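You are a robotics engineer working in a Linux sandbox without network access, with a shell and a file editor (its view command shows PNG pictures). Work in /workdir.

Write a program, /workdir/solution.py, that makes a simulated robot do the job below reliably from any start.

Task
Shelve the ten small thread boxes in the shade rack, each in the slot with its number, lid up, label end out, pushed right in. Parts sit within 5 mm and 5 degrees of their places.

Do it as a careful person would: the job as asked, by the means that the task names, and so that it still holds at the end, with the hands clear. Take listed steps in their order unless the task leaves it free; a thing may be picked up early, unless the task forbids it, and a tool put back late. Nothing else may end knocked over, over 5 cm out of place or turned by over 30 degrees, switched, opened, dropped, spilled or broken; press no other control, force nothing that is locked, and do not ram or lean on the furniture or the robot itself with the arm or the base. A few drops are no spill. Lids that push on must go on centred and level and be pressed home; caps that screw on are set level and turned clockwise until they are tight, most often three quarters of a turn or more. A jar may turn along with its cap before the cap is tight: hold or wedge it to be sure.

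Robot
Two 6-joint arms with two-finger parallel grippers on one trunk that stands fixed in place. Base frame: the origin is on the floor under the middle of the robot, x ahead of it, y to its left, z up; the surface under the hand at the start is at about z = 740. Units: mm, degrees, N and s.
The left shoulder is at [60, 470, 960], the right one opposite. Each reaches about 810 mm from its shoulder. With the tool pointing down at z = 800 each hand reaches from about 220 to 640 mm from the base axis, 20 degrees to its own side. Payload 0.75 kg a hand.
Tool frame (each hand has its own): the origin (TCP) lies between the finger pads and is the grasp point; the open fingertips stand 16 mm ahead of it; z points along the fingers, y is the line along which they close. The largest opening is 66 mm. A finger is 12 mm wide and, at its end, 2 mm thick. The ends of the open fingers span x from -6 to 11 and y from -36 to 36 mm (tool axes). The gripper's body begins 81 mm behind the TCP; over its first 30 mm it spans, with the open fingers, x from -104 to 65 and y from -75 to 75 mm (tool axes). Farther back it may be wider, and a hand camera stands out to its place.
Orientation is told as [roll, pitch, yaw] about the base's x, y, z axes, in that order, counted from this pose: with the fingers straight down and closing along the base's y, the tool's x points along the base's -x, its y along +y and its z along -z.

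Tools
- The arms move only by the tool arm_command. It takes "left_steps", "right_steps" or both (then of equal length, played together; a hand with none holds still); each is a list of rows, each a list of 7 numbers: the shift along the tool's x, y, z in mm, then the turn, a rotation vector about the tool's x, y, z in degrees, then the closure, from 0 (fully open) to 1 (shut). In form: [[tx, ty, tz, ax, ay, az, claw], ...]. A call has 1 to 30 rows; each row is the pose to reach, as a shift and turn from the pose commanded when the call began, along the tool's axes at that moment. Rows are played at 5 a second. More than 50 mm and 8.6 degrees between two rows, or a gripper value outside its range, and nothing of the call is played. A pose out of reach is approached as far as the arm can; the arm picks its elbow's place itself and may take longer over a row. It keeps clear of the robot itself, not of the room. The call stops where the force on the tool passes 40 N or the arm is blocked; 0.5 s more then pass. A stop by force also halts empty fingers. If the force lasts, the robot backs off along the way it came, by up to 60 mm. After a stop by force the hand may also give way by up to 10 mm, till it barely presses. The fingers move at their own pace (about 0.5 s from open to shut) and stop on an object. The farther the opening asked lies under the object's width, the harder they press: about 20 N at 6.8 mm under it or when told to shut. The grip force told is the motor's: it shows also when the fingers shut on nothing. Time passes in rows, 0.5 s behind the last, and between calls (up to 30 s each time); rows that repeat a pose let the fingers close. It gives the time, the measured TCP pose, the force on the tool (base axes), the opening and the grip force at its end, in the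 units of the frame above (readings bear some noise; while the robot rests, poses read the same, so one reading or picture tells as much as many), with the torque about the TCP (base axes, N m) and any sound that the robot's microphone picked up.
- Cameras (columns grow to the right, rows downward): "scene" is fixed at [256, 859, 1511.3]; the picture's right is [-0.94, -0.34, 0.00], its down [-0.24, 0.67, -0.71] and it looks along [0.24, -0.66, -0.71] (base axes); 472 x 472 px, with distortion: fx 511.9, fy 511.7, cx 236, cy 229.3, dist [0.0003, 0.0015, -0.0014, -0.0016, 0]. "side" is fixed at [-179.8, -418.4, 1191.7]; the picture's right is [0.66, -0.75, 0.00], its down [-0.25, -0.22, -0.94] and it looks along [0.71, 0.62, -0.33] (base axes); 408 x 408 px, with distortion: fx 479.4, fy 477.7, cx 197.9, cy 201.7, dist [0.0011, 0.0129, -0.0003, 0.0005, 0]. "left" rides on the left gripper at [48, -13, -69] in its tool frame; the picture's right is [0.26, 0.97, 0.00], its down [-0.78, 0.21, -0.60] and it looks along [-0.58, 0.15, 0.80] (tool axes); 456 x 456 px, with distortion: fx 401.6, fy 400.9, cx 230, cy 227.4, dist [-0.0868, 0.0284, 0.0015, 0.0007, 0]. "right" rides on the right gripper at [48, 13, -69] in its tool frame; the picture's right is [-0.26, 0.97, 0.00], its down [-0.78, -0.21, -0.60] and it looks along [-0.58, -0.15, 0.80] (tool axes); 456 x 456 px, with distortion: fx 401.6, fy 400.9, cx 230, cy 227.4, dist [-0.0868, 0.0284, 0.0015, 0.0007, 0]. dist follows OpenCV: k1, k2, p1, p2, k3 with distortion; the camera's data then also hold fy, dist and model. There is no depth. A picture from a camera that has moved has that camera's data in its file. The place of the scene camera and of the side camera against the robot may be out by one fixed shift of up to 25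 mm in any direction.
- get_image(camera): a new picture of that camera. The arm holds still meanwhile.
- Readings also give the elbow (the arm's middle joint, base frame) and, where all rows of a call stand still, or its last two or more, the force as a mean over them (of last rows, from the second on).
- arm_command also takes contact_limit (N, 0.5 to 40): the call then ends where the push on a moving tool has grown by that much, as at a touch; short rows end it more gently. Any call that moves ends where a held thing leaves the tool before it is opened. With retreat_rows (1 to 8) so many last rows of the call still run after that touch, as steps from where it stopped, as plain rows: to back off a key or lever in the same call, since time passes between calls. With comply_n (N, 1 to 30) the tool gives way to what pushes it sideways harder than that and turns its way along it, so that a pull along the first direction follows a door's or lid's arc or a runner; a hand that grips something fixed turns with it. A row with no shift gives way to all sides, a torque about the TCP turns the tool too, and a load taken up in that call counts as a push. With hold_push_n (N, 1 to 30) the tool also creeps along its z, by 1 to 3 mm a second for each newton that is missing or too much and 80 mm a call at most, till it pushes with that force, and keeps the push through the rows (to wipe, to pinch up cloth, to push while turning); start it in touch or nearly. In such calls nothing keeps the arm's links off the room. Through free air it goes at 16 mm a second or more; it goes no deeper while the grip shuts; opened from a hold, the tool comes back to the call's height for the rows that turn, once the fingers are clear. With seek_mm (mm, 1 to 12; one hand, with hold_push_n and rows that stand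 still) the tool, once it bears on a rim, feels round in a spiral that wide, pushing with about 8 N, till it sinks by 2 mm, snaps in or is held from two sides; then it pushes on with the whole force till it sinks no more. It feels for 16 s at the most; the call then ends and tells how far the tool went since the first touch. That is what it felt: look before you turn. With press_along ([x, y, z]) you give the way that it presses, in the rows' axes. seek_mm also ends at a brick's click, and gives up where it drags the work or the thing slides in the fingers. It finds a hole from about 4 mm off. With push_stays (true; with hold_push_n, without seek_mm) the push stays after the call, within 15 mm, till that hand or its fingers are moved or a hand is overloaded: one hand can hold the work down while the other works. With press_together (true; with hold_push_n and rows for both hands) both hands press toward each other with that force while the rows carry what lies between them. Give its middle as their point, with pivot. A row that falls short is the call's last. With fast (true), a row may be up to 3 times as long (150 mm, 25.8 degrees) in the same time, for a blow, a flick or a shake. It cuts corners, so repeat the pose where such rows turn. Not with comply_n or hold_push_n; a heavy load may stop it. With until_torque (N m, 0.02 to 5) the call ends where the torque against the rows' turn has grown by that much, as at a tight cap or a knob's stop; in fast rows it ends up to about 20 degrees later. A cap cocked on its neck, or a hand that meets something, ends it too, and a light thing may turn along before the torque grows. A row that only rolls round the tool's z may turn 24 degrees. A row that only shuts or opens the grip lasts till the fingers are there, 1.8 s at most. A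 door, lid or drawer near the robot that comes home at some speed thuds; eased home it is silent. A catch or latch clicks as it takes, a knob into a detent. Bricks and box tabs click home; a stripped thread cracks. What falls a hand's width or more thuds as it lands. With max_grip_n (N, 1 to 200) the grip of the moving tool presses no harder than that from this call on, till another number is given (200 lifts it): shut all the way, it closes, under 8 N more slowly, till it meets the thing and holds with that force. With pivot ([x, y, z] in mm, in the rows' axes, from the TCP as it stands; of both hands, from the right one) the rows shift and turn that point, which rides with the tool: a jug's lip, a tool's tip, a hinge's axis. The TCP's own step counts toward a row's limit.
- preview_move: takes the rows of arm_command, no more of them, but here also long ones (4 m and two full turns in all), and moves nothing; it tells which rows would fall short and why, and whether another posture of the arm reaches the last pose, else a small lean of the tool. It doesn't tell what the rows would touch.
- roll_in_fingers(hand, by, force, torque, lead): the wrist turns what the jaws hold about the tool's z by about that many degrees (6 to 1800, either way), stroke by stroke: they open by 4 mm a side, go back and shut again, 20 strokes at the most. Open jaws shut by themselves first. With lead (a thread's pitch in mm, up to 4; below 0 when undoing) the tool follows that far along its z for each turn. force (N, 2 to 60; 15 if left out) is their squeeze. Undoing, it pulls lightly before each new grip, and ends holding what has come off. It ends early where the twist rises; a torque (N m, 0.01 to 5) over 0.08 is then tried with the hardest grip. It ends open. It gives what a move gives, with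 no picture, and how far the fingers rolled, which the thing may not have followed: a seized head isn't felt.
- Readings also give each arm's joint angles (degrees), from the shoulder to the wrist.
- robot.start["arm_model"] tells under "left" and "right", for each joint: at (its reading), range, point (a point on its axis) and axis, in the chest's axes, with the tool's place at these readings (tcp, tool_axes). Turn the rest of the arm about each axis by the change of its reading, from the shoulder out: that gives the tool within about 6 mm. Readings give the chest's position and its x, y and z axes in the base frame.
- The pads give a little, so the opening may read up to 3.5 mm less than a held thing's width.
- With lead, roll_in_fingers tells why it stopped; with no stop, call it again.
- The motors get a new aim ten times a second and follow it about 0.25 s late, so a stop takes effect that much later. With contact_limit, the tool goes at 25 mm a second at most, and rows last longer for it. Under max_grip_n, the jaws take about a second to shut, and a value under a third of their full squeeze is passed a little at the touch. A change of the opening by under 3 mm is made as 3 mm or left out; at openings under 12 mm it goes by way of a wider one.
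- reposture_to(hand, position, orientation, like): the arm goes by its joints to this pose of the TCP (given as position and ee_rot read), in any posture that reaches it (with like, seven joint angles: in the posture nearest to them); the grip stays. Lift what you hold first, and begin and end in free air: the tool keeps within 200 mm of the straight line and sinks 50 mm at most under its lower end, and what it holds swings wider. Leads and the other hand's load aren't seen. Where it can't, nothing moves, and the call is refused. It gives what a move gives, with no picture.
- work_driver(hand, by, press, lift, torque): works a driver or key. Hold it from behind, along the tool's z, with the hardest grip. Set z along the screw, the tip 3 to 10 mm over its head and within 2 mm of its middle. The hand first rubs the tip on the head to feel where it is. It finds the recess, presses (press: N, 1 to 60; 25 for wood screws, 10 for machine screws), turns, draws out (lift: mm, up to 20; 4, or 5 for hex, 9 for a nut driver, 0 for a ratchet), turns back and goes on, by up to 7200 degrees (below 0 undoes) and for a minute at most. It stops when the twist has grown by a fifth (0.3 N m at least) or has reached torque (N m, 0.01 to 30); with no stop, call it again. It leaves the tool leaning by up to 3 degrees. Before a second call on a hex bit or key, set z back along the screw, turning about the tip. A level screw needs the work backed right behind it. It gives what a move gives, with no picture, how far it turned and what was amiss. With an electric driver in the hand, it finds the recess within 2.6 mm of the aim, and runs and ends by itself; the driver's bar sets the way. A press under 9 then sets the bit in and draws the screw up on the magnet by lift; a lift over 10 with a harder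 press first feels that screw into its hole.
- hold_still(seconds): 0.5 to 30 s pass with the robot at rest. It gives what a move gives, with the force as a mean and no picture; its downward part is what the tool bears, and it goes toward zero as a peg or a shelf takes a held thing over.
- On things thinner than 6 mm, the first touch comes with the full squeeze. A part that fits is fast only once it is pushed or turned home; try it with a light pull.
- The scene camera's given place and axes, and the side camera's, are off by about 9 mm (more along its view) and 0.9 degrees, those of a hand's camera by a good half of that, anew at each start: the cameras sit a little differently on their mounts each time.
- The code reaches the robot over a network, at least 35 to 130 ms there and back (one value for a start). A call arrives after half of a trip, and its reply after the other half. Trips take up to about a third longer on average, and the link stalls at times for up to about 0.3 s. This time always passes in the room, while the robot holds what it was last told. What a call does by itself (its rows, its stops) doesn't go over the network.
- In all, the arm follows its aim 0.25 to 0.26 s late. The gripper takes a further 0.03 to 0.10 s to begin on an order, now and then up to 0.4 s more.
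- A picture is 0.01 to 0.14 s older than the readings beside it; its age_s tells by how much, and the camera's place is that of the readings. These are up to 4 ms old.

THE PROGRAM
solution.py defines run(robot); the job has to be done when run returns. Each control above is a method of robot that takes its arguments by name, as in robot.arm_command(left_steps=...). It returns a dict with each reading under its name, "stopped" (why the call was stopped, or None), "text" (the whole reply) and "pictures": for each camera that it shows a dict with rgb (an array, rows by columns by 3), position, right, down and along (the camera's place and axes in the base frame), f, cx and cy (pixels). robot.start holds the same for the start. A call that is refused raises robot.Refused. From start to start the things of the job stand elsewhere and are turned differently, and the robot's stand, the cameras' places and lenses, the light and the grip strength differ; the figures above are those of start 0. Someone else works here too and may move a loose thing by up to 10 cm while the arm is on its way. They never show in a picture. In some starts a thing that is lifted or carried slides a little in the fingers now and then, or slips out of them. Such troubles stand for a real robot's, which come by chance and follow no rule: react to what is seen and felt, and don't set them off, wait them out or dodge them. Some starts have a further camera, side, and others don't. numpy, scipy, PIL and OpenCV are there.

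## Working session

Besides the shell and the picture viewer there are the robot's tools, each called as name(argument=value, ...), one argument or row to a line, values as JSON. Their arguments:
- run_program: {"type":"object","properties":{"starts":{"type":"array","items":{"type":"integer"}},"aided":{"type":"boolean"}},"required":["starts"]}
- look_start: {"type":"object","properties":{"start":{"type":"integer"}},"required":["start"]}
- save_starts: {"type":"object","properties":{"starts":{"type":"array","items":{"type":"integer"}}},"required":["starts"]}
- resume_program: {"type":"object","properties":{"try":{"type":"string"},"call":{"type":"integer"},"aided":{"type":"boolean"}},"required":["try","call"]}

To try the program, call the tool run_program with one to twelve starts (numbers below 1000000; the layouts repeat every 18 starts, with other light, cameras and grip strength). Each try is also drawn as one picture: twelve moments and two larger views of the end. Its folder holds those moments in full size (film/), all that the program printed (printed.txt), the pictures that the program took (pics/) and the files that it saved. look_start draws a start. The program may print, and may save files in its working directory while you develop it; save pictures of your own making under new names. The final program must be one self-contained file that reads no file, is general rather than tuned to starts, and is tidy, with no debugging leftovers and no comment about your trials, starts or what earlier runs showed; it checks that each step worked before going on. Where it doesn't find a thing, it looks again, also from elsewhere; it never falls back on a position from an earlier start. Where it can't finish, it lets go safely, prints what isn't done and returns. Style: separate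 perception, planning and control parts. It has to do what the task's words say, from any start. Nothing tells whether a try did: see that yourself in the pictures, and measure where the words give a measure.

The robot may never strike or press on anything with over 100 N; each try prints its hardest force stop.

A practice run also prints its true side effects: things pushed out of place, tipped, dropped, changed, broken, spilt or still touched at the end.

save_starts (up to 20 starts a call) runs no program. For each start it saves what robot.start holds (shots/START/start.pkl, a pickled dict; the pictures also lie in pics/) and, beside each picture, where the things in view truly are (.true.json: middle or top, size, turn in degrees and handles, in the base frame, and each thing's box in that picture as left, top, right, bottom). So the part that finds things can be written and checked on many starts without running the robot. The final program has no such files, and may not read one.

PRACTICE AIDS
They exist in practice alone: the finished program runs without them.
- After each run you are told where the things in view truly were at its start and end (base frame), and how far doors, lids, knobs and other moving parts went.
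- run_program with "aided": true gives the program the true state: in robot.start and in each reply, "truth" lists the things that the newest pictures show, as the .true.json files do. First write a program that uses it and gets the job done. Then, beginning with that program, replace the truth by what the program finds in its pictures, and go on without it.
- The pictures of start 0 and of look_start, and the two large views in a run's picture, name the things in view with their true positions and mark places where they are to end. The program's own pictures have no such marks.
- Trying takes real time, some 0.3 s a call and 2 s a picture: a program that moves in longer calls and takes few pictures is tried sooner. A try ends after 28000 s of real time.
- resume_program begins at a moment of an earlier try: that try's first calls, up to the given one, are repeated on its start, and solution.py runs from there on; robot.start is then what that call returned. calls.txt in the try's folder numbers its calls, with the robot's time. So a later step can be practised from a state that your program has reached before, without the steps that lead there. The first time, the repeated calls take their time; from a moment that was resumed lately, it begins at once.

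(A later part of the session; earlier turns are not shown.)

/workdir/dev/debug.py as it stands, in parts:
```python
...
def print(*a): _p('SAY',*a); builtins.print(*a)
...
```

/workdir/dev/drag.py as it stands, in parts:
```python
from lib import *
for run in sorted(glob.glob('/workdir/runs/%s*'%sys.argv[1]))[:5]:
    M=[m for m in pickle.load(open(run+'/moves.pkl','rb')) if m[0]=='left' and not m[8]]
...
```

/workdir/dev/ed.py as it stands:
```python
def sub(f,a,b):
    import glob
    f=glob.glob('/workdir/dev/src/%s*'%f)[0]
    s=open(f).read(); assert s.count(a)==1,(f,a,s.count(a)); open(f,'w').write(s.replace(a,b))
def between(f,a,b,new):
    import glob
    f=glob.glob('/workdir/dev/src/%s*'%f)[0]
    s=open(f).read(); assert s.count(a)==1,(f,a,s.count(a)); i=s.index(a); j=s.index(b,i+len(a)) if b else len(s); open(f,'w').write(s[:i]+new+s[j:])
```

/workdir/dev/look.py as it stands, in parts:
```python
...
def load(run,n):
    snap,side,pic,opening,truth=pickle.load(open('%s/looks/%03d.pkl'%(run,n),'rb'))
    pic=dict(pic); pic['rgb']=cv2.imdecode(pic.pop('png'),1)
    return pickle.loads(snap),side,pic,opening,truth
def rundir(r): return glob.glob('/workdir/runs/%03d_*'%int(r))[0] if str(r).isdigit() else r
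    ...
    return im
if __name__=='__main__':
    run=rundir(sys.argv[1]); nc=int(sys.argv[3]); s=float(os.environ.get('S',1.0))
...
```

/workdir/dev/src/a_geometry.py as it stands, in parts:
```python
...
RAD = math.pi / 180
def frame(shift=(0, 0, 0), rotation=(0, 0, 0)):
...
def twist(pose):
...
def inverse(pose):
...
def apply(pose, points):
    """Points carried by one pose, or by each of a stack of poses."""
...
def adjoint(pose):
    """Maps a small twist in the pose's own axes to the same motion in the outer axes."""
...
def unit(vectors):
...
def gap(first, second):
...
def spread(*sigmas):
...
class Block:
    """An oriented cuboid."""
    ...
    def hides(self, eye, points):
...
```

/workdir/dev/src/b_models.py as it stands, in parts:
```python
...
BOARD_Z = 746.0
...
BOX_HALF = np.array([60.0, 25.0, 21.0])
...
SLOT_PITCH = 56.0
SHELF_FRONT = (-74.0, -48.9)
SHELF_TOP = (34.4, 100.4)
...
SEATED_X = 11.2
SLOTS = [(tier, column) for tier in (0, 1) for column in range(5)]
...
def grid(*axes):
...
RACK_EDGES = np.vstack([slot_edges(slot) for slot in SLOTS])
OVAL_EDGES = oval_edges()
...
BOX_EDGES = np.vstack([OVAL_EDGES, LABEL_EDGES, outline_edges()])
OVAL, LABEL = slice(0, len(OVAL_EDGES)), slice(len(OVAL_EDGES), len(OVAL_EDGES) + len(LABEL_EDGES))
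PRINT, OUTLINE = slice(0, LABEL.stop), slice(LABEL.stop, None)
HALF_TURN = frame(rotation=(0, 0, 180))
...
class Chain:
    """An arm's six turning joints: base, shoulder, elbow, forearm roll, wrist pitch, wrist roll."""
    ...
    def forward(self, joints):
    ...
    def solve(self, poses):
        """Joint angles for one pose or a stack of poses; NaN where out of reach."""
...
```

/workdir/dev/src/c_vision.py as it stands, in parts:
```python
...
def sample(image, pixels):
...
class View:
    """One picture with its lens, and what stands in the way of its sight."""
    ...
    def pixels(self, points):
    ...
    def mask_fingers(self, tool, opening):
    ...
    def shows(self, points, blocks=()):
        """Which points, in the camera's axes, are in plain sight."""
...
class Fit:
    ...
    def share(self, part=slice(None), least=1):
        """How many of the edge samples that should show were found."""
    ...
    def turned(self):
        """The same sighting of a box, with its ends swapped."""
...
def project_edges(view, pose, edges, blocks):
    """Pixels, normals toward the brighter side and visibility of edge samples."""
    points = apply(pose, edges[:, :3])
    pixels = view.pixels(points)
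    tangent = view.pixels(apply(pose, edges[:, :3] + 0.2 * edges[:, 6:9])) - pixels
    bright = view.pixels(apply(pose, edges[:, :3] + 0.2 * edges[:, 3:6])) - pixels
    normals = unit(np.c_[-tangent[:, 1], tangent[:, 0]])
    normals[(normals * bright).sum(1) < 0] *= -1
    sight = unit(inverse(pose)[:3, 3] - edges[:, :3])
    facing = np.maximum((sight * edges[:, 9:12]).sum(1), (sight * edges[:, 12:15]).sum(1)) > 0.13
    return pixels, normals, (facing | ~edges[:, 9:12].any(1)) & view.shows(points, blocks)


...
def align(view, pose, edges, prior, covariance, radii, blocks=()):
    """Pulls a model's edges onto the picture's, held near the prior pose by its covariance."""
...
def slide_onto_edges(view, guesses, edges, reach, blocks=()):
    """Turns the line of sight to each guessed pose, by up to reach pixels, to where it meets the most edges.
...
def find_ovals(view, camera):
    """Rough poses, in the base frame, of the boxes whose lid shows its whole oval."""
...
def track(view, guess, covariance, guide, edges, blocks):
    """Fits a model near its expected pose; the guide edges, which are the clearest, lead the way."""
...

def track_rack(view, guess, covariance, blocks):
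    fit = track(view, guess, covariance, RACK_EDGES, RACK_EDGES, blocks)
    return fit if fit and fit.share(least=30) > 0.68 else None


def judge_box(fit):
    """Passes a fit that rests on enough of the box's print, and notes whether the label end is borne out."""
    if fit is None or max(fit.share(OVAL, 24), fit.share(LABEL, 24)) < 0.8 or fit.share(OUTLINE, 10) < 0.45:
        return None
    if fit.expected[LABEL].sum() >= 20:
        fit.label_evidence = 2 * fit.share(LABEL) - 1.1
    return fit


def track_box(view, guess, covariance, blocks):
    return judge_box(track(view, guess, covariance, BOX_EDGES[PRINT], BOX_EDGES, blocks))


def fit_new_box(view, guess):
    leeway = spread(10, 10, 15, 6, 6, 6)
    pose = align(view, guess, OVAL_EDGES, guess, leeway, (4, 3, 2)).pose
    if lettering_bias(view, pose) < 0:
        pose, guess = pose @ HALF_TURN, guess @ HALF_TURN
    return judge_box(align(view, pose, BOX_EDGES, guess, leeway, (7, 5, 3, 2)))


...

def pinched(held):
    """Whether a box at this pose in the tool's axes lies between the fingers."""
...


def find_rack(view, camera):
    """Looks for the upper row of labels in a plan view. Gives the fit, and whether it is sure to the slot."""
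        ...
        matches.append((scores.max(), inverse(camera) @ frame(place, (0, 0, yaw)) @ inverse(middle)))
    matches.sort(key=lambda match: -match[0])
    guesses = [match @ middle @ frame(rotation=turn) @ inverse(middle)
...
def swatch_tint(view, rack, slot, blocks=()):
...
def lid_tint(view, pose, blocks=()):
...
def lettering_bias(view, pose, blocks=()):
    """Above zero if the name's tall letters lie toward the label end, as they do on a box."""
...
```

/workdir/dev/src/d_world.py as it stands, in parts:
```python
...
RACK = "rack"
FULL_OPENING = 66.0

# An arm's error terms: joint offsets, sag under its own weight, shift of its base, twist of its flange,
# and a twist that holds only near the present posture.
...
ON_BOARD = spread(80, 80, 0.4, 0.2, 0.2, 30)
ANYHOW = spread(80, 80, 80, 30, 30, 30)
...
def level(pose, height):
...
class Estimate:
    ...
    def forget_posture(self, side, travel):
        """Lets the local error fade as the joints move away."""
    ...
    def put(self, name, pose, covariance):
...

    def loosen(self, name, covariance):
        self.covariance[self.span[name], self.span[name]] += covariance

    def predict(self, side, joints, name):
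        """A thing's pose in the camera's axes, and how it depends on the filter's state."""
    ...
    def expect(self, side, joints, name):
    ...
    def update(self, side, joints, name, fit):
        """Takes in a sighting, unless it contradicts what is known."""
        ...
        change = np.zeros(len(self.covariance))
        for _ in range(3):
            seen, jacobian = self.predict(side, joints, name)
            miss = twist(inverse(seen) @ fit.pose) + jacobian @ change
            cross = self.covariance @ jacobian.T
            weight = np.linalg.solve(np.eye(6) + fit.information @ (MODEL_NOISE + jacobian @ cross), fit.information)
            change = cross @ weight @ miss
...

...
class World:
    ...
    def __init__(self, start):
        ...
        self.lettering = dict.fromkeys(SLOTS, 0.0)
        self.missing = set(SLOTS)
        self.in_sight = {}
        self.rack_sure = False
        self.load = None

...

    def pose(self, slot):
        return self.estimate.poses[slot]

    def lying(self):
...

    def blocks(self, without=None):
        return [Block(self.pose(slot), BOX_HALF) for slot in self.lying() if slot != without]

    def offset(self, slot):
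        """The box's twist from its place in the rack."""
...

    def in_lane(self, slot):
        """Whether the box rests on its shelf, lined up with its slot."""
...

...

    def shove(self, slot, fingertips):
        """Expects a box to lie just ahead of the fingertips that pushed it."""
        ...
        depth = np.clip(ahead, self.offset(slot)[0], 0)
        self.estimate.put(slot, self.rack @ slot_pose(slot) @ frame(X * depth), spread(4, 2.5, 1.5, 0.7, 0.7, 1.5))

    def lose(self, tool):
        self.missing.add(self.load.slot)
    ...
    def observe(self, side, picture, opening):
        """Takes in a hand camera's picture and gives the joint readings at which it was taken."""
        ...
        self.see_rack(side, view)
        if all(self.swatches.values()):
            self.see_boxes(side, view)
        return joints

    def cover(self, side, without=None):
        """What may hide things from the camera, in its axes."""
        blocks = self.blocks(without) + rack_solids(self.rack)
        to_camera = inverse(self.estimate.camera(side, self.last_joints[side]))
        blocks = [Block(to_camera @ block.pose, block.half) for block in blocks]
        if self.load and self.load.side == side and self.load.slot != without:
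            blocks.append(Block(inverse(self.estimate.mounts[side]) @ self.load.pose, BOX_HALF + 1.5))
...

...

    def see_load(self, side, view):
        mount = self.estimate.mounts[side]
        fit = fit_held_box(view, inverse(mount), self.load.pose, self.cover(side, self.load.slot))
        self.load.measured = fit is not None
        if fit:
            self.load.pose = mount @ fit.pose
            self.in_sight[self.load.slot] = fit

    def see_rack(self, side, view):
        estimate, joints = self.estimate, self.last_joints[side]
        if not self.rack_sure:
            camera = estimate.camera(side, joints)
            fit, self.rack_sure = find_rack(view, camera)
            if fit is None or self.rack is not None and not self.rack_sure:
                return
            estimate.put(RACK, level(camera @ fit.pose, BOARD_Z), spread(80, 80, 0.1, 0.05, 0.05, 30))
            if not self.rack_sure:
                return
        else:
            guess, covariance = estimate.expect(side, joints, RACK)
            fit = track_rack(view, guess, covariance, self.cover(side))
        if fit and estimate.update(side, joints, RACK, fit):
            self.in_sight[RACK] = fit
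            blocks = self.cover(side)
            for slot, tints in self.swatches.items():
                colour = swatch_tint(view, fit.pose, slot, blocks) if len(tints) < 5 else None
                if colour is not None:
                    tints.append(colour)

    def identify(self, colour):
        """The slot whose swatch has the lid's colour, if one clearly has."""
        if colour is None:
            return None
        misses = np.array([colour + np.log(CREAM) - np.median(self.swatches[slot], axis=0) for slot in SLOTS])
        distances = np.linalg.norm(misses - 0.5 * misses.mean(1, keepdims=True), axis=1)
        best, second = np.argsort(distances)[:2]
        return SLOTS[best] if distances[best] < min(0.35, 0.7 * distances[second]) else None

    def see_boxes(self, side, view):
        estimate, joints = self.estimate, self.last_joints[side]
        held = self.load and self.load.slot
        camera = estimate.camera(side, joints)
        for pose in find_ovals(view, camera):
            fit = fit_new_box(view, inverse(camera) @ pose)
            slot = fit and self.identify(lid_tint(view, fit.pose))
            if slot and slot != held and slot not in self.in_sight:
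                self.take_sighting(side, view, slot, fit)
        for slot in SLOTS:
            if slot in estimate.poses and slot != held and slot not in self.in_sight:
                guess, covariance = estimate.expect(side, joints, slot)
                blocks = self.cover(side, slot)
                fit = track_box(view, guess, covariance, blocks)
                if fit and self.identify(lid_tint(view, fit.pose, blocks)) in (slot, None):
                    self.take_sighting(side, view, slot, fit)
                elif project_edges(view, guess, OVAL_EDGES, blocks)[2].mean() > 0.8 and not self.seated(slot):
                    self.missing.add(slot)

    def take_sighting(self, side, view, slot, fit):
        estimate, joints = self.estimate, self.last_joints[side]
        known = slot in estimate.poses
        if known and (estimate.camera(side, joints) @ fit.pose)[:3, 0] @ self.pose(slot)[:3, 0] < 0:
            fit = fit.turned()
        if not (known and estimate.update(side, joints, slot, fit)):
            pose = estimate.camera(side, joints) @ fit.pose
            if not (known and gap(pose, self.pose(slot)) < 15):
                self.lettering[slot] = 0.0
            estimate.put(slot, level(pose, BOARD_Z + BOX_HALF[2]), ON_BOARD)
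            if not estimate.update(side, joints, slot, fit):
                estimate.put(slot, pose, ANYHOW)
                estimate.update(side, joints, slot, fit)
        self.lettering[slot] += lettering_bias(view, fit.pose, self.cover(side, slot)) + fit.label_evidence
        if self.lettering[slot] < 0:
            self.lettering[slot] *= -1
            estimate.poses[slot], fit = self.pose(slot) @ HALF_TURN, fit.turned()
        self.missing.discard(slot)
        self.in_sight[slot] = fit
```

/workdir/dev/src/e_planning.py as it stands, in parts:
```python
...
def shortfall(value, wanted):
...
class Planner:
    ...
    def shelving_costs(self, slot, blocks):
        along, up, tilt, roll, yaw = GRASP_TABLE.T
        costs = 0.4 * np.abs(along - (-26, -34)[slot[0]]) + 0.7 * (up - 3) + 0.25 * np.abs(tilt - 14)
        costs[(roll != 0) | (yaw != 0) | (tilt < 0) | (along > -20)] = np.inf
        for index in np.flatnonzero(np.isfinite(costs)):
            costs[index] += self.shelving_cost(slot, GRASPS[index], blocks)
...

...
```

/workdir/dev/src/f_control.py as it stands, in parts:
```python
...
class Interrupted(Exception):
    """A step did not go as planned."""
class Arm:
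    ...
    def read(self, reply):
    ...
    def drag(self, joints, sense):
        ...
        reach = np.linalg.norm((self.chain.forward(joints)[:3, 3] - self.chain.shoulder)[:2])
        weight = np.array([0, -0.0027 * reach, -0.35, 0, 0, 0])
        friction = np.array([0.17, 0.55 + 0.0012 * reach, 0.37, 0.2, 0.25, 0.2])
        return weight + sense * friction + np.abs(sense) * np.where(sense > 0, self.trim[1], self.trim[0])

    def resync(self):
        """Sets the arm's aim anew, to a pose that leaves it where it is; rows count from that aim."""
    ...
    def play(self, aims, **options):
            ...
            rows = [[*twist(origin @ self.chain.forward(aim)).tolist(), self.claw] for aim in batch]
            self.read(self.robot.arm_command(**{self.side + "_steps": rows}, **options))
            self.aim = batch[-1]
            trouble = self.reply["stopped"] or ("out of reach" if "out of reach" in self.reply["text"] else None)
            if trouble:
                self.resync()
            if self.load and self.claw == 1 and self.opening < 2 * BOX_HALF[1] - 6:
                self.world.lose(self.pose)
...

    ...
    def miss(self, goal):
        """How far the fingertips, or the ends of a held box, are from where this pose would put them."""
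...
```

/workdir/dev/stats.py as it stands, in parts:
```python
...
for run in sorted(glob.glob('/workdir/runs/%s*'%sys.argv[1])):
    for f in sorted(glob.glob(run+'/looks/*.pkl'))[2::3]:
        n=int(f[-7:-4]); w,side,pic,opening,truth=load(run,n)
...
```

```bash
cd /workdir/dev; python drag.py 009_start1; python drag.py 009_start6; grep -n -A22 "^\[27[0-9] " ../runs/009_start10/log.txt | cut -c1-200 | head -40
```

```text
_start10 158
   0 [-0.03 -0.01 -0.    0.17 -0.03] rms 0.12 err big 0.12 | small reversals 20 lead resid*sense -0.01 +- 0.12 overshoot 0.01 +- 0.10
   1 [-1.19 -0.28 -0.24  1.    0.14] rms 0.17 err big 0.21 | small reversals 16 lead resid*sense 0.01 +- 0.15 overshoot -0.09 +- 0.17
   2 [-0.33 -0.03  0.01  0.46  0.02] rms 0.23 err big 0.25 | small reversals 16 lead resid*sense -0.02 +- 0.15 overshoot 0.04 +- 0.11
   3 [ 0.15 -0.   -0.12  0.18  0.04] rms 0.41 err big 0.44 | small reversals 29 lead resid*sense -0.08 +- 0.18 overshoot 0.01 +- 0.18
   4 [ 0.01 -0.   -0.14  0.21 -0.01] rms 0.24 err big 0.28 | small reversals 22 lead resid*sense 0.06 +- 0.15 overshoot -0.06 +- 0.14
   5 [-0.1  -0.04  0.08  0.25  0.09] rms 0.42 err big 0.44 | small reversals 18 lead resid*sense -0.11 +- 0.22 overshoot 0.03 +- 0.22
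_start11 161
   0 [-0.03  0.01  0.04  0.18  0.  ] rms 0.10 err big 0.11 | small reversals 15 lead resid*sense 0.05 +- 0.10 overshoot -0.05 +- 0.10
   1 [-1.23 -0.28 -0.23  1.09  0.2 ] rms 0.17 err big 0.23 | small reversals 15 lead resid*sense -0.02 +- 0.13 overshoot -0.06 +- 0.16
   2 [-0.36 -0.04  0.02  0.43  0.  ] rms 0.28 err big 0.30 | small reversals 13 lead resid*sense 0.02 +- 0.21 overshoot -0.05 +- 0.20
   3 [ 0.12  0.08 -0.03  0.14  0.04] rms 0.29 err big 0.34 | small reversals 34 lead resid*sense 0.05 +- 0.19 overshoot -0.11 +- 0.16
   4 [ 0.05 -0.02 -0.09  0.22 -0.02] rms 0.21 err big 0.23 | small reversals 16 lead resid*sense 0.02 +- 0.22 overshoot -0.01 +- 0.20
   5 [-0.08 -0.06  0.06  0.2   0.03] rms 0.30 err big 0.33 | small reversals 20 lead resid*sense 0.10 +- 0.24 overshoot -0.10 +- 0.21
9_start6 144
   0 [-0.02  0.03 -0.07  0.15 -0.03] rms 0.10 err big 0.11 | small reversals 9 lead resid*sense -0.00 +- 0.07 overshoot -0.05 +- 0.06
   1 [-1.2  -0.27 -0.19  1.03  0.19] rms 0.18 err big 0.23 | small reversals 14 lead resid*sense 0.09 +- 0.15 overshoot -0.16 +- 0.11
   2 [-0.35 -0.07 -0.11  0.38  0.07] rms 0.22 err big 0.26 | small reversals 6 lead resid*sense 0.16 +- 0.34 overshoot -0.17 +- 0.33
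   3 [ 0.04  0.    0.07  0.17 -0.03] rms 0.30 err big 0.34 | small reversals 25 lead resid*sense 0.06 +- 0.22 overshoot -0.08 +- 0.22
   4 [ 0.04  0.04 -0.03  0.16 -0.05] rms 0.19 err big 0.21 | small reversals 10 lead resid*sense 0.13 +- 0.21 overshoot -0.10 +- 0.20
   5 [-0.03  0.12 -0.13  0.24 -0.1 ] rms 0.32 err big 0.36 | small reversals 17 lead resid*sense 0.01 +- 0.18 overshoot -0.15 +- 0.20
277:[270 514] look 74 l rack:1.00/148 00:0.82/85 10:0.90/68 dtool [0.3 0.1 0.1]   
278:[270 514]   offset [-1.5  0.5  1.2  0.  -0.6 -0.3]
279:[270 514] DO ('left', (0, 1), '12', array([-26.,   3.,  42.,   0.,   0.]), array([537.5, -64.5, 767.2,  -0. ,  -0. , -36.7]), None)
280:[271 518]   mv l 34.0 [489. -30. 844.] err [-2.6 -0.   1.3] w 65.8
281:[272 518] look 75 l 01:0.97/90 dtool [-0.  -0.4 -1.2]   
282:[273 520]   mv l 22.0 [514. -49. 810.] err [-2.4 -0.3  1.6] w 65.8
283:[274 522]   mv l 10.0 [517. -48. 806.] err [ 0.3  1.1 -2.4] w 65.8
284:[275 523]   mv l 10.0 [515. -50. 812.] err [-1.4 -1.1  3.5] w 65.8
285:[276 524]   mv l 10.0 [518. -51. 813.] err [ 1.9 -2.1  4.9] w 65.8
286:[277 526]   mv l 22.0 [491. -30. 843.] err [-0.8  0.3  0. ] w 65.8
287:[278 526] look 76 l 01:0.98/89 dtool [ 0.2 -0.2 -0.3]   
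288:[278 526] SAY Trying again: the hand is held up.
289:[278 526] DO ('left', (0, 1), '17', array([-42.,   3.,  42.,   0.,   0.]), array([537.4, -64.4, 767.2,  -0. ,  -0. , -36.7]), None)
290:[279 528]   mv l 34.0 [491. -29. 842.] err [-0.8  1.3 -0.9] w 65.8
291-[280 528] look 77 l 01:0.97/90 dtool [-0.1 -0.  -0. ]   
292-[281 530]   mv l 22.0 [504. -39. 810.] err [0.3 0.4 1.5] w 65.8
293-[282 531]   mv l 10.0 [505. -40. 808.] err [ 1.3 -0.3 -0.2] w 65.8
294-[283 533]   mv l 10.0 [503. -40. 770.] err [-1.1 -0.8 -0.7] w 65.8
295-[285 537]   mv l 15.0 [502. -42. 832.] err [-0.6 -0.4 -2.4] w 48.8
296-[286 537] look 78 l dtool [-0.1  0.2  0.3] held [-42.   0.   3.   0. -42.   0.] False  
297-[287 540]   mv l 15.0 [504. -38. 778.] err [ 0.2  1.4 -2.6] w 48.8
298-[288 542]   mv l 5.0 [505. -39. 771.] err [0.9 0.5 2.3] w 48.8
299-[290 546]   mv l 22.0 [504. -38. 844.] err [0.2 1.4 1. ] w 65.8
300-[291 546] look 79 l 01:0.99/76 dtool [-0.  -0.   0.1]   
301-[291 546] SAY Trying again: the box slid in the fingers.
302-[291 546] DO ('left', (0, 1), '18', array([-34.,   3.,  30.,   0.,   0.]), array([538.6, -62.2, 767.8,  -0.2,   0.2, -35. ]), None)
303-[292 548]   mv l 34.0 [486. -25. 844.] err [ 0.1 -0.7 -0.1] w 65.8
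304-[293 548] look 80 l 01:0.94/109 dtool [-0.   0.2  0.5]   
305-[294 550]   mv l 22.0 [510. -43. 810.] err [-0.7 -0.8  0.9] w 65.8
306-[295 553]   mv l 10.0 [512. -43. 771.] err [ 1.4 -0.2 -0. ] w 65.8
307-[297 557]   mv l 15.0 [512. -41. 831.] err [-0.6  1.9 -3.6] w 48.8
308-[298 557] look 81 l 01:0.94/87 dtool [-0.  0.  0.] held [-32.2  -0.    4.1   0.3 -29.8   0.9] True  
309-[300 565]   mv l 22.0 [403. 299. 835.] err [ 0.5  0.4 -0.6] w 48.8
310-[301 565] look 82 l 01:0.93/87 10:1.00/62 11:1.00/61 12:1.00/36 dtool [0.2 0.2 0.2] held [-32.2  -0.    4.1   0.3 -29.8   0.9] True  
311-[301 565]     nose [-89.1   0.8  30.1] rpy [-0.1 -0.1  0.2]
312-[302 567]   mv l 10.0 [432. 297. 809.] err [ 0.9 -1.3  0.3] w 48.8
```

```bash
cd /workdir/dev; cat > mvs.py <<'E'
from lib import *
M=pickle.load(open(sys.argv[1]+'/moves.pkl','rb'))
ch=Chain(pickle.load(open('/workdir/shots/0/start.pkl','rb')),'left')
for i,m in enumerate(M):
    p=ch.forward(m[3])[:3,3]
    if m[0]=='left' and np.linalg.norm(p-np.array(eval(sys.argv[2])))<float(sys.argv[3]):
        print(i,p.round(),'want',m[2]-m[1],'did',m[3]-m[1],'lead',m[4]-m[3],m[6].astype(int), 'q',m[3].round())
E
python mvs.py ../runs/009_start10 515,-50,810 45
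```

```text
152 [516. -46. 810.] want [  1.14  10.19 -13.01  -3.96   2.08   4.91] did [  0.89   9.66 -12.15  -3.01   1.74   3.67] lead [ 0.36 -0.14 -1.61 -1.07  0.32  1.35] [ 1  1 -1 -1  1  1] q [-51.  57.  56.  20.  28. -27.]
153 [519. -45. 806.] want [ 0.26  0.54 -0.86 -0.95  0.34  1.24] did [ 0.34  0.68 -0.7  -0.84  0.16  1.08] lead [ 0.24 -0.41 -1.26 -0.54  0.47  0.55] [ 1  1 -1 -1  1  1] q [-51.  57.  56.  19.  28. -26.]
154 [517. -47. 812.] want [-0.08 -0.14 -0.15 -0.11  0.18  0.16] did [-0.15 -0.52 -0.17 -0.96  0.52  0.83] lead [-0.14 -2.84 -1.21  0.34  0.09 -0.15] [-1 -1 -1 -1  1  1] q [-51.  57.  55.  18.  29. -25.]
155 [520. -48. 813.] want [ 0.07  0.38  0.01  0.85 -0.35 -0.67] did [ 0.15  0.21 -0.29  0.65 -0.76 -0.6 ] lead [ 0.09 -0.38 -0.92  0.45  0.16 -0.4 ] [ 1  1 -1  1 -1 -1] q [-51.  57.  55.  18.  28. -26.]
158 [506. -35. 810.] want [ 0.39  6.73 -6.28 -0.34 -0.35  0.05] did [ 0.49  6.48 -6.02 -0.59 -0.59  0.42] lead [ 0.02 -0.28 -1.14  0.03  0.21 -0.11] [ 1  1 -1 -1 -1  1] q [-51.  53.  63.  22.  25. -30.]
159 [507. -36. 808.] want [-0.1   0.25 -0.26  0.25  0.25 -0.37] did [ 0.04  0.43 -0.51 -0.11  0.06  0.14] lead [-0.32 -0.49 -0.85  0.66  0.35 -0.85] [-1  1 -1  1  1 -1] q [-51.  54.  62.  21.  25. -29.]
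160 [505. -36. 770.] want [-0.13  4.14 -0.43  4.13 -3.09 -4.6 ] did [-0.22  4.23 -0.57  3.63 -2.93 -4.07] lead [-0.23 -0.55 -0.74  0.82 -0.43 -0.89] [-1  1 -1  1 -1 -1] q [-51.  58.  62.  25.  22. -34.]
161 [504. -39. 833.] want [ 0.   -6.97  0.52 -6.31  5.84  6.88] did [-0.06 -6.79  0.69 -6.01  5.43  6.49] lead [-0.06 -3.23 -1.12 -0.46  0.57  0.56] [-1 -1 -1 -1  1  1] q [-52.  51.  63.  20.  27. -29.]
162 [506. -34. 778.] want [ 0.24  5.43 -0.05  4.42 -4.37 -4.52] did [ 0.23  5.67 -0.13  4.95 -4.05 -5.  ] lead [ 0.17 -0.71 -0.91 -0.23 -0.59  0.14] [ 1  1 -1  1 -1 -1] q [-51.  57.  62.  25.  23. -34.]
163 [507. -35. 771.] want [ 0.01  1.13 -0.27  0.67 -1.23 -0.81] did [ 0.    0.95 -0.39  0.99 -0.75 -1.24] lead [ 0.17 -0.4  -0.74 -0.28 -0.89  0.32] [ 1  1 -1  1 -1 -1] q [-51.  58.  62.  26.  22. -35.]
164 [506. -35. 844.] want [-0.01 -7.81  0.52 -7.29  6.44  8.21] did [ 0.13 -8.15  1.01 -7.46  6.16  8.44] lead [ 0.02 -2.75 -1.48 -0.06  0.54  0.03] [ 1 -1 -1 -1  1  1] q [-51.  50.  63.  19.  29. -26.]
166 [510. -42. 810.] want [  0.78  11.61 -15.95  -0.96   4.27   2.2 ] did [  0.7   11.64 -16.22  -1.02   4.57   1.84] lead [ 0.08 -0.53 -0.82 -0.05  0.05  0.54] [ 1  1 -1 -1  1  1] q [-50.  62.  39.   8.  50. -17.]
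167 [512. -41. 771.] want [ 0.08  3.6   0.42  0.69 -4.03 -0.57] did [ 0.06  3.79  0.16  1.2  -4.16 -1.25] lead [ 0.08 -0.7  -0.75 -0.27 -0.14  0.38] [ 1  1 -1  1 -1 -1] q [-50.  66.  40.   9.  46. -18.]
168 [511. -40. 832.] want [-0.   -5.62 -1.24 -1.08  6.75  1.64] did [ 0.08 -5.34 -1.32 -1.23  7.24  1.91] lead [-0.03 -3.32 -0.93  0.   -0.2  -0.  ] [ 1 -1 -1 -1  1  1] q [-50.  61.  38.   7.  53. -16.]
```

```bash
cd /workdir/dev; cp -r src src_009; cat > e1.py <<'E'
from ed import *
# ---- vision
sub('c','''def track_rack(view, guess, covariance, blocks):
    fit = track(view, guess, covariance, RACK_EDGES, RACK_EDGES, blocks)
    return fit if fit and fit.share(least=30) > 0.68 else None
''','''def track_rack(view, guess, covariance, blocks):
    fit = track(view, guess, covariance, RACK_EDGES, RACK_EDGES, blocks)
    return fit if fit and fit.share(least=30) > 0.68 else None


def faces_camera(pose):
    """Whether a box's lid is seen from near and from well above."""
    eye = inverse(pose)[:3, 3] - Z * BOX_HALF[2]
    return unit(eye)[2] > 0.42 and np.linalg.norm(eye) < 520
''')
between('c','def judge_box','def track_box','''def judge_box(fit, outline=0.45):
    """Passes a fit that rests on enough of the box's print, and notes whether the label end is borne out."""
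    if fit is None or max(fit.share(OVAL, 24), fit.share(LABEL, 24)) < 0.8 or fit.share(OUTLINE, 10) < outline:
        return None
    if fit.expected[LABEL].sum() >= 20:
        fit.label_evidence = 2 * fit.share(LABEL) - 1.1
    return fit


''')
between('c','def fit_new_box','def pinched','''def fit_new_box(view, guess, blocks):
    leeway = spread(10, 10, 15, 6, 6, 6)
    pose = align(view, guess, OVAL_EDGES, guess, leeway, (4, 3, 2)).pose
    if lettering_bias(view, pose) < 0:
        pose, guess = pose @ HALF_TURN, guess @ HALF_TURN
    return judge_box(align(view, pose, BOX_EDGES, guess, leeway, (7, 5, 3, 2), blocks), outline=0.55)


def fit_held_box(view, tool, held, blocks):
    """Finds the box between the fingers, where it may have slid and swung since it was last seen."""
    mapping = adjoint(inverse(held))
    covariance = mapping @ spread(3, 0.7, 3, 1.2, 2.5, 1.2) @ mapping.T
    near = judge_box(track(view, tool @ held, covariance, BOX_EDGES[PRINT], BOX_EDGES, blocks), outline=0.3)
    if near and near.share(PRINT) > 0.92 and near.share(OUTLINE) > 0.6:
        return near
    guesses = [tool @ frame((x, 0, z), Y * swing) @ held
               for x, z, swing in grid((-12, 0, 12, 24), (-6, 3, 12, 21, 30), range(-40, 41, 8))]
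    leeway, best, merit = spread(20, 20, 20, 10, 10, 10), near, near.merit() + 14 if near else -np.inf
    for pose in slide_onto_edges(view, guesses, BOX_EDGES[PRINT], 32, blocks)[:12]:
        fit = judge_box(align(view, pose, BOX_EDGES, pose, leeway, (20, 15, 12, 9, 6, 4, 3, 2), blocks))
        if fit and pinched(inverse(tool) @ fit.pose) and fit.merit() > merit:
            best, merit = fit, fit.merit()
    return best


''')
sub('c',"(sight * edges[:, 12:15]).sum(1)) > 0.13","(sight * edges[:, 12:15]).sum(1)) > 0.17")
between('c','def find_rack','    matches.sort','''def find_rack(view, camera, tier):
    """Looks for a tier's row of labels in a plan view. Gives the fit, and whether it is sure to the slot."""
    cell, corner, height = 2.0, camera[:2, 3] - 600, BOARD_Z + SHELF_TOP[tier]
    points = apply(inverse(camera), np.c_[corner + grid(range(600), range(600)) * cell, np.full(360000, height)])
    seen = view.shows(points).reshape(600, 600).astype(np.float32)
    plan = np.log(sample(view.rgb.min(2), view.pixels(points)) + 20).reshape(600, 600)
    plan = seen * (plan - cv2.blur(plan * seen, (25, 25)) / (cv2.blur(seen, (25, 25)) + 1e-3))
    middle = frame((SHELF_FRONT[tier] + 13.25, 0, SHELF_TOP[tier]))
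    matches = []
    scales = 1 + np.arange(-24, 25, 8) / (camera[2, 3] - height)
    for yaw, scale in itertools.product(range(-32, 33, 4), scales):
        x, y = (grid(range(-55, 56), range(-85, 86)) * cell / scale @ frame(rotation=(0, 0, yaw))[:2, :2]).T
        strip = (np.abs(x) < 14) & (np.abs(y) < 2.5 * SLOT_PITCH + 8)
        label = (np.abs(x) < 10) & (np.abs(y) < 2.5 * SLOT_PITCH) & (np.abs((y + 28) % SLOT_PITCH - 28) < 24)
        pattern = (label - strip * label.sum() / strip.sum()).reshape(111, 171).astype(np.float32)
        scores = cv2.filter2D(plan, -1, pattern) / scale
        place = corner + cell * np.array(np.unravel_index(scores.argmax(), scores.shape))
        place = camera[:3, 3] + (np.r_[place, height] - camera[:3, 3]) / scale
        matches.append((scores.max(), inverse(camera) @ frame(place, (0, 0, yaw)) @ inverse(middle)))
''')
# ---- world
sub('d','''        self.missing = set(SLOTS)
''','''        self.missing = set(SLOTS)
        self.unconfirmed = set(SLOTS)
''')
between('d','    def in_lane','    def shove','''    def on_shelf(self, slot):
        """Whether the box was last known to rest on its shelf, lined up with its slot."""
        if slot not in self.estimate.poses:
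            return False
        x, y, z, roll, pitch, yaw = self.offset(slot)
        return (SHELF_FRONT[slot[0]] - SEATED_X < x < 10
                and abs(y) < 7 and abs(z) < 5 and max(abs(roll), abs(pitch)) < 5 and abs(yaw) < 9)

    def in_lane(self, slot):
        return slot in self.lying() and self.on_shelf(slot)

    def seated(self, slot):
        return self.in_lane(slot) and self.offset(slot)[0] > -SEATED_PLAY

    def release(self, tool):
        load, self.load = self.load, None
        self.estimate.put(load.slot, tool @ load.pose, spread(4, 4, 4, 3, 3, 3))
        self.unconfirmed = set(SLOTS)

''')
sub('d','''spread(4, 2.5, 1.5, 0.7, 0.7, 1.5))
''','''spread(4, 2.5, 1.5, 0.7, 0.7, 1.5))
        self.unconfirmed = set(SLOTS)
''')
sub('d','''FULL_OPENING = 66.0
''','''FULL_OPENING = 66.0
SEATED_PLAY = 3.6
''')
sub('d','''        if all(self.swatches.values()):
            self.see_boxes(side, view)
''','''        if self.rack_known():
            self.see_boxes(side, view)
''')
sub('d','''    def pose(self, slot):
        return self.estimate.poses[slot]
''','''    def rack_known(self):
        return self.rack_sure and all(self.swatches.values())

    def pose(self, slot):
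        return self.estimate.poses[slot]
''')
between('d','    def see_load','    def identify','''    def see_load(self, side, view):
        mount, load = self.estimate.mounts[side], self.load
        fit = fit_held_box(view, inverse(mount), load.pose, self.cover(side, load.slot))
        load.measured = fit is not None
        if fit:
            fit = fit.turned() if self.ends_swapped(load.slot, fit.label_evidence) else fit
            load.pose = mount @ fit.pose
            self.in_sight[load.slot] = fit

    def see_rack(self, side, view):
        estimate, joints = self.estimate, self.last_joints[side]
        if self.rack_sure:
            guess, covariance = estimate.expect(side, joints, RACK)
            fit = track_rack(view, guess, covariance, self.cover(side))
            if not (fit and estimate.update(side, joints, RACK, fit)):
                plain = project_edges(view, guess, RACK_EDGES, self.cover(side))[2].sum() > 140
                self.rack_sure = not (plain and inverse(guess)[0, 3] < SHELF_FRONT[0] - 20)
                return
        else:
            fit = self.find_rack_anew(side, view)
            if fit is None:
                return
        self.in_sight[RACK] = fit
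        blocks = self.cover(side)
        for slot, tints in self.swatches.items():
            colour = swatch_tint(view, fit.pose, slot, blocks) if len(tints) < 5 else None
            if colour is not None:
                tints.append(colour)

    def find_rack_anew(self, side, view):
        """Places the rack, with the boxes on its shelves, where it shows; gives the fit if it is sure."""
        estimate, joints = self.estimate, self.last_joints[side]
        camera, old = estimate.camera(side, joints), self.rack
        shelved = {slot: inverse(old) @ self.pose(slot) for slot in self.lying() if self.on_shelf(slot)}
        fit, sure = find_rack(view, camera, 0 if any(tier for tier, _ in shelved) else 1)
        if fit is None or self.rack_known_before() and not sure:
            return None
        estimate.put(RACK, level(camera @ fit.pose, BOARD_Z), spread(80, 80, 0.1, 0.05, 0.05, 30))
        self.rack_sure = sure and estimate.update(side, joints, RACK, fit)
        for slot, pose in shelved.items():
            estimate.put(slot, self.rack @ pose, spread(4, 3, 2, 1, 1, 2))
        return fit if self.rack_sure else None

'''.replace('self.rack_known_before()','old is not None'))
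between('d','    def see_boxes',None,'''    def see_boxes(self, side, view):
        """Tracks the known boxes, then looks at any lid that none of them accounts for."""
        estimate, joints = self.estimate, self.last_joints[side]
        held = self.load and self.load.slot
        for slot in SLOTS:
            if slot in estimate.poses and slot != held:
                self.see_known_box(side, view, slot)
        camera = estimate.camera(side, joints)
        for pose in find_ovals(view, camera):
            guess = inverse(camera) @ pose
            accounted = [slot for slot in SLOTS if slot in self.in_sight or self.seated(slot)]
            solids = self.cover(side, *set(SLOTS) - set(accounted) - {held})
            lid = apply(guess, Z * BOX_HALF[2])[None]
            if faces_camera(guess) and not any(block.hides(np.zeros(3), lid * 1.08)[0] for block in solids):
                fit = fit_new_box(view, guess, solids)
                slot = fit and self.identify(lid_tint(view, fit.pose, solids))
                if slot and slot != held and slot not in accounted:
                    self.take_sighting(side, view, slot, fit)

    def see_known_box(self, side, view, slot):
        guess, covariance = self.estimate.expect(side, self.last_joints[side], slot)
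        blocks = self.cover(side, slot)
        fit = track_box(view, guess, covariance, blocks)
        if fit and (self.on_shelf(slot) or self.identify(lid_tint(view, fit.pose, blocks)) in (slot, None)):
            self.take_sighting(side, view, slot, fit)
        elif faces_camera(guess) and project_edges(view, guess, OVAL_EDGES, blocks)[2].mean() > 0.8:
            if not self.seated(slot):
                self.missing.add(slot)

    def take_sighting(self, side, view, slot, fit):
        estimate, joints = self.estimate, self.last_joints[side]
        known = slot in estimate.poses
        if known and (estimate.camera(side, joints) @ fit.pose)[:3, 0] @ self.pose(slot)[:3, 0] < 0:
            fit = fit.turned()
        if not (known and estimate.update(side, joints, slot, fit)):
            if self.seated(slot):
                return
            pose = estimate.camera(side, joints) @ fit.pose
            if not (known and gap(pose, self.pose(slot)) < 15):
                self.lettering[slot] = 0.0
            estimate.put(slot, level(pose, BOARD_Z + BOX_HALF[2]), ON_BOARD)
            if not estimate.update(side, joints, slot, fit):
                estimate.put(slot, pose, ANYHOW)
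                estimate.update(side, joints, slot, fit)
        if self.ends_swapped(slot, lettering_bias(view, fit.pose, self.cover(side, slot)) + fit.label_evidence):
            estimate.poses[slot], fit = self.pose(slot) @ HALF_TURN, fit.turned()
        self.missing.discard(slot)
        self.unconfirmed.discard(slot)
        self.in_sight[slot] = fit

    def ends_swapped(self, slot, evidence):
        """Adds to the evidence for the box's label end; gives whether it now speaks for the other end."""
        total = self.lettering[slot] + evidence
        self.lettering[slot] = min(abs(total), 2.0)
        return total < 0
''')
sub('d','''    def blocks(self, without=None):
        return [Block(self.pose(slot), BOX_HALF) for slot in self.lying() if slot != without]''','''    def blocks(self, *without):
        return [Block(self.pose(slot), BOX_HALF) for slot in self.lying() if slot not in without]''')
sub('d','''    def cover(self, side, without=None):
        """What may hide things from the camera, in its axes."""
        blocks = self.blocks(without)''','''    def cover(self, side, *without):
        """What may hide things from the camera, in its axes."""
        blocks = self.blocks(*without)''')
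sub('d',"self.load.slot != without:","self.load.slot not in without:")
sub('d','''    def loosen(self, name, covariance):
        self.covariance[self.span[name], self.span[name]] += covariance

''','')
# ---- control
sub('f','''        weight = np.array([0, -0.0027 * reach, -0.35, 0, 0, 0])
        friction = np.array([0.17, 0.55 + 0.0012 * reach, 0.37, 0.2, 0.25, 0.2])''','''        weight = np.array([0, -0.0027 * reach - 0.22 * bool(self.load), -0.35, 0, 0, 0])
        friction = np.array([0.17, 0.3 + 0.0016 * reach, 0.42, 0.18, 0.21, 0.2])''')
sub('f','''            self.read(self.robot.arm_command(**{self.side + "_steps": rows}, **options))
''','''            try:
                self.read(self.robot.arm_command(**{self.side + "_steps": rows}, **options))
            except self.robot.Refused as refusal:
                self.resync()
                raise Interrupted("the move was refused") from refusal
''')
sub('f','''        for _ in range(3):
            if self.miss(goal) > 9:
                break
            if self.miss(goal) > tolerance:
                self.follow''','''        for slack in (0, 0.3, 0.8, 3):
            if tolerance + slack < self.miss(goal) < 9:
                self.follow''')
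sub('e',"+ 0.25 * np.abs(tilt - 14)\n","+ 0.25 * np.abs(tilt - 14)\n        costs += 0.8 * shortfall(30, tilt)\n")
E
python e1.py && cat > rep.py <<'E'
# rep.py RUNGLOB : replays all looks with the present code and compares with what the next snapshot held
from look import *
from multiprocessing import Pool
def one(a):
    run,n=a; w,side,pic,opening,truth=load(run,n); miss=set(w.missing); old={k:v.copy() for k,v in w.estimate.poses.items()}; sure=w.rack_sure
    if w.rack is None: return []
    w.observe(side,pic,opening); out=[]; tag='%s:%d'%(run.split('/')[-1].replace('start',''),n)
    try: w2=load(run,n+1)[0]
    except Exception: return []
    nm=lambda k:'rack' if k==RACK else '%d%d'%k
    if sure and not w.rack_sure: out.append(tag+' RACK LOST')
    if w.missing-miss: out.append(tag+' missing %s'%(w.missing-miss))
    a,b=set(w.in_sight),set(w2.in_sight)
    if b-a: out.append(tag+' no longer %s'%[(nm(k),round(w2.in_sight[k].share(),2),int(w2.in_sight[k].expected.sum()),k in miss) for k in b-a])
    for k in a&b:
        d=twist(inverse(w.in_sight[k].pose)@w2.in_sight[k].pose)
        if np.abs(d).max()>4: out.append(tag+' differs %s %s'%(nm(k),d.round(1)))
    if w.load and w.load.side==side and not w.load.measured: out.append(tag+' load unseen')
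    return out
if __name__=='__main__':
    jobs=[(run,int(f[-7:-4])) for run in sorted(glob.glob('/workdir/runs/%s*'%sys.argv[1])) for f in sorted(glob.glob(run+'/looks/*.pkl'))[:130]]
    with Pool(2) as p:
        for o in p.imap(one,jobs,8):
            for l in o: print(l,flush=True)
    print(len(jobs))
E
sed -i "s/    return pickle.loads(snap),side,pic,opening,truth/    w=pickle.loads(snap); w.__dict__.setdefault('unconfirmed',set())\n    return w,side,pic,opening,truth/" look.py
time OMP_NUM_THREADS=1 OPENBLAS_NUM_THREADS=1 python rep.py 009 > /tmp/rep.txt; wc -l /tmp/rep.txt; cut -c1-150 /tmp/rep.txt | head -90
```

```text
31 /tmp/rep.txt
009_10:1 differs 12 [ 14.1   6.7 -13.7   5.8  -1.9  -1.4]
009_10:51 no longer [('10', np.float64(1.0), 57, False)]
009_10:52 no longer [('11', np.float64(1.0), 77, False)]
009_10:65 no longer [('14', np.float64(0.94), 52, False)]
009_10:66 no longer [('11', np.float64(1.0), 44, False)]
009_11:45 differs 12 [  1.5   0.6 -11.7   0.2  11.1   0.6]
009_11:52 no longer [('10', np.float64(1.0), 45, False)]
009_11:65 no longer [('11', np.float64(0.96), 45, False)]
009_4:9 no longer [('rack', np.float64(0.89), 37, False)]
009_4:57 no longer [('12', np.float64(0.94), 48, False)]
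009_4:58 no longer [('12', np.float64(0.81), 74, False)]
009_4:93 no longer [('10', np.float64(1.0), 48, False)]
009_4:95 no longer [('01', np.float64(0.98), 55, False)]
009_4:95 load unseen
009_4:96 no longer [('01', np.float64(0.98), 55, False)]
009_4:96 load unseen
009_5:23 no longer [('13', np.float64(0.96), 54, False)]
009_5:24 no longer [('13', np.float64(0.98), 51, False)]
009_5:25 no longer [('13', np.float64(0.96), 67, False)]
009_5:39 no longer [('rack', np.float64(1.0), 21, False)]
009_6:9 differs 11 [ 0.4  2.1 -1.7  4.3 -1.6 -0.5]
009_6:24 no longer [('14', np.float64(0.97), 39, False)]
009_6:57 no longer [('10', np.float64(0.8), 70, False)]
009_7:8 no longer [('rack', np.float64(0.78), 36, False)]
009_8:76 missing {(0, 3)}
009_8:76 no longer [('03', np.float64(0.99), 137, False)]
009_8:123 differs 13 [ 9.3 -2.6 -2.1 -2.2 -0.6  3.3]
009_8:125 no longer [('02', np.float64(0.79), 33, False)]
009_9:64 differs 12 [ 5.7 -2.  -1.4 -1.8 -0.4  3.1]
009_9:72 no longer [('12', np.float64(0.9), 41, False)]
871
real	1m44.446s
user	3m20.301s
sys	0m2.040s
```

```bash
cd /workdir/dev; cat > why.py <<'E'
# why.py 009_4:95:01 ... : details of the tracking of one box in one look
from look import *
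for a in sys.argv[1:]:
    r,n,k=a.split(':'); run='/workdir/runs/%s_start%s'%tuple(r.split('_')); slot=(int(k[0]),int(k[1]))
    w,side,pic,opening,truth=load(run,int(n)); v=View(pic); q=w.estimate.chains[side].solve(v.told@inverse(w.told_mounts[side])); w.estimate.forget_posture(side,np.abs(q-w.last_joints[side]).max()); w.last_joints[side]=q
    mount=w.estimate.mounts[side]; v.mask_fingers(inverse(mount),opening); bl=w.cover(side,slot)
    if w.load and w.load.slot==slot:
        m=adjoint(inverse(w.load.pose)); g,c=inverse(mount)@w.load.pose,m@spread(3,.7,3,1.2,2.5,1.2)@m.T
    else: w.see_rack(side,v); g,c=w.estimate.expect(side,q,slot)
    f=track(v,g,c,BOX_EDGES[PRINT],BOX_EDGES,bl)
    print(a,'guide',project_edges(v,g,BOX_EDGES[PRINT],bl)[2].sum(),'elev %.2f'%unit(inverse(g)[:3,3]-Z*21)[2],f and [(int(f.found[p].sum()),int(f.expected[p].sum())) for p in (OVAL,LABEL,OUTLINE)],f and twist(inverse(g)@f.pose),f and slot!=(w.load and w.load.slot) and w.estimate.update(side,q,slot,f))
    cam=w.estimate.camera(side,q)
    for p in find_ovals(v,cam):
        gg=inverse(cam)@p; ff=fit_new_box(v,gg,[]); print('   oval',twist(p),faces_camera(gg),ff and ff.share(),ff and w.identify(lid_tint(v,ff.pose)))
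E
python why.py 009_4:95:01 009_8:76:03 009_10:51:10 009_10:52:11 009_10:65:14 009_11:52:10 009_4:57:12 009_5:23:13 009_5:25:13 009_6:24:14 009_10:1:12
```

```text
009_4:95:01 guide 27 elev 0.13 [(18, 18), (13, 13), (6, 7)] [ 1.49 -0.24 -0.27 -0.36 -0.5  -0.27] False
009_8:76:03 guide 57 elev 0.46 [(5, 56), (3, 7), (9, 45)] [ 0.56  4.13  2.81  0.31  0.11 -0.34] True
   oval [ 367.33 -171.79  764.63   -0.     -0.   -104.2 ] False 0.9854014598540146 (0, 3)
009_10:51:10 guide 9 elev 0.17 None None None
   oval [ 460.5   244.12  883.26   -0.     -0.   -179.65] False 0.9781021897810219 (1, 2)
009_10:52:11 guide 8 elev 0.14 None None None
   oval [484.51 242.4  870.22   0.     0.   179.86] False 0.9708029197080292 (1, 2)
009_10:65:14 guide 26 elev 0.18 [(12, 12), (15, 15), (12, 16)] [ 0.54  0.29  0.1  -0.24 -0.11 -0.25] True
   oval [ 552.5   187.1   866.93   -0.     -0.   -179.96] False 0.9933774834437086 (1, 3)
009_11:52:10 guide 2 elev 0.15 None None None
009_4:57:12 guide 12 elev 0.54 None None None
009_5:23:13 guide 14 elev 0.16 None None None
   oval [ 433.93  240.18  870.83   -0.     -0.   -179.99] False 0.9436619718309859 (1, 2)
009_5:25:13 guide 30 elev 0.18 [(14, 14), (17, 17), (12, 16)] [ 0.75 -0.05 -0.06 -0.09 -0.13 -0.36] True
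   oval [ 509.25  241.13  866.43   -0.     -0.   -179.94] False 0.9873417721518988 (1, 2)
009_6:24:14 guide 14 elev 0.19 None None None
   oval [ 501.26  184.4   869.73   -0.     -0.   -179.93] False 0.9664429530201343 (1, 3)Traceback (most recent call last):
  File "/workdir/dev/why.py", line 5, in <module>
    w,side,pic,opening,truth=load(run,int(n)); v=View(pic); q=w.estimate.chains[side].solve(v.told@inverse(w.told_mounts[side])); w.estimate.forget_posture(side,np.abs(q-w.last_joints[side]).max()); w.last_joints[side]=q
                                                                                                                                                                          ~~~~~~~~~~~~~^^^^^^
KeyError: 'right'
```

```bash
cd /workdir/dev; cat > e2.py <<'E'
from ed import *
sub('c',"(sight * edges[:, 12:15]).sum(1)) > 0.17","(sight * edges[:, 12:15]).sum(1)) > 0.13")
between('c','def faces_camera','def judge_box','''def faces_camera(pose, least_angle):
    """Whether a box's lid is seen from near and from at least this far above."""
    eye = inverse(pose)[:3, 3] - Z * BOX_HALF[2]
    return unit(eye)[2] > math.sin(least_angle * RAD) and np.linalg.norm(eye) < 560


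''')
sub('c','''    if fit is None or max(fit.share(OVAL, 24), fit.share(LABEL, 24)) < 0.8 or fit.share(OUTLINE, 10) < outline:
        return None
''','''    if fit is None or fit.share(OUTLINE, 10) < outline:
        return None
    if max(fit.share(OVAL, 24), fit.share(LABEL, 24), fit.share(PRINT, 32)) < 0.8:
        return None
''')
sub('d',"faces_camera(guess) and not any","faces_camera(guess, 16) and not any")
sub('d',"faces_camera(guess) and project","faces_camera(guess, 25) and project")
E
python e2.py; export OMP_NUM_THREADS=1 OPENBLAS_NUM_THREADS=1; python rep.py 009 > /tmp/rep.txt; python rep.py 008 >> /tmp/rep.txt; cut -c1-150 /tmp/rep.txt | sed 's/np.float64//g' | grep -v "^008.*differs" | head -60
```

```text
009_10:1 differs 12 [ 14.1   6.7 -13.7   5.8  -1.9  -1.4]
009_11:45 differs 12 [  1.5   0.6 -11.7   0.2  11.1   0.6]
009_6:9 differs 11 [ 0.4  2.1 -1.7  4.3 -1.6 -0.5]
009_8:123 differs 13 [ 9.3 -2.6 -2.1 -2.2 -0.6  3.3]
009_8:125 no longer [('02', (0.79), 33, False)]
009_9:64 differs 12 [ 5.7 -2.  -1.4 -1.8 -0.4  3.1]
009_9:72 no longer [('12', (0.9), 41, False)]
871
008_0:13 no longer [('03', (0.78), 45, False)]
008_0:14 no longer [('12', (0.75), 105, False)]
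008_0:21 no longer [('02', (0.83), 54, False)]
008_0:27 no longer [('03', (0.92), 66, False)]
008_0:35 no longer [('04', (0.88), 25, False)]
008_0:47 no longer [('rack', (0.85), 20, False)]
008_0:51 no longer [('00', (0.8), 40, False)]
008_0:52 no longer [('01', (0.84), 45, False)]
008_0:62 no longer [('rack', (1.0), 20, False)]
008_0:68 no longer [('01', (0.97), 30, False)]
008_0:70 no longer [('rack', (0.87), 46, False)]
008_0:77 no longer [('02', (0.88), 33, False), ('04', (0.86), 28, False)]
008_0:78 no longer [('04', (0.74), 42, False)]
008_0:85 no longer [('10', (0.83), 30, False)]
008_0:101 no longer [('02', (0.78), 32, False), ('00', (0.72), 40, False)]
008_0:102 no longer [('02', (0.79), 39, False)]
008_1:13 no longer [('02', (0.74), 85, False)]
008_1:17 no longer [('12', (0.84), 37, False)]
008_1:20 no longer [('02', (0.91), 46, False)]
008_1:25 no longer [('14', (0.78), 78, False)]
008_1:82 no longer [('02', (0.69), 39, False), ('04', (0.8), 30, False)]
008_1:83 no longer [('04', (0.7), 43, False)]
008_2:53 no longer [('00', (0.82), 67, False)]
008_2:55 no longer [('rack', (0.94), 18, False)]
008_2:64 no longer [('12', (0.86), 37, False)]
008_2:65 no longer [('12', (0.82), 40, False)]
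008_2:95 no longer [('12', (0.79), 42, False)]
008_2:106 no longer [('rack', (0.89), 19, False)]
008_2:107 no longer [('02', (0.81), 37, False)]
008_2:121 no longer [('11', (0.82), 38, False), ('00', (0.81), 32, False)]
008_3:11 no longer [('10', (0.94), 36, False)]
008_3:47 no longer [('02', (0.94), 33, False)]
008_3:53 no longer [('11', (0.86), 29, False)]
008_3:65 no longer [('rack', (1.0), 19, False)]
008_3:76 no longer [('rack', (0.85), 20, False)]
008_3:77 no longer [('02', (0.67), 36, False), ('04', (0.77), 35, False)]
008_3:88 no longer [('rack', (0.95), 19, False)]
008_3:98 no longer [('00', (0.95), 22, False)]
008_3:101 no longer [('00', (0.66), 38, False)]
008_3:102 no longer [('02', (0.6), 43, False)]
427
```

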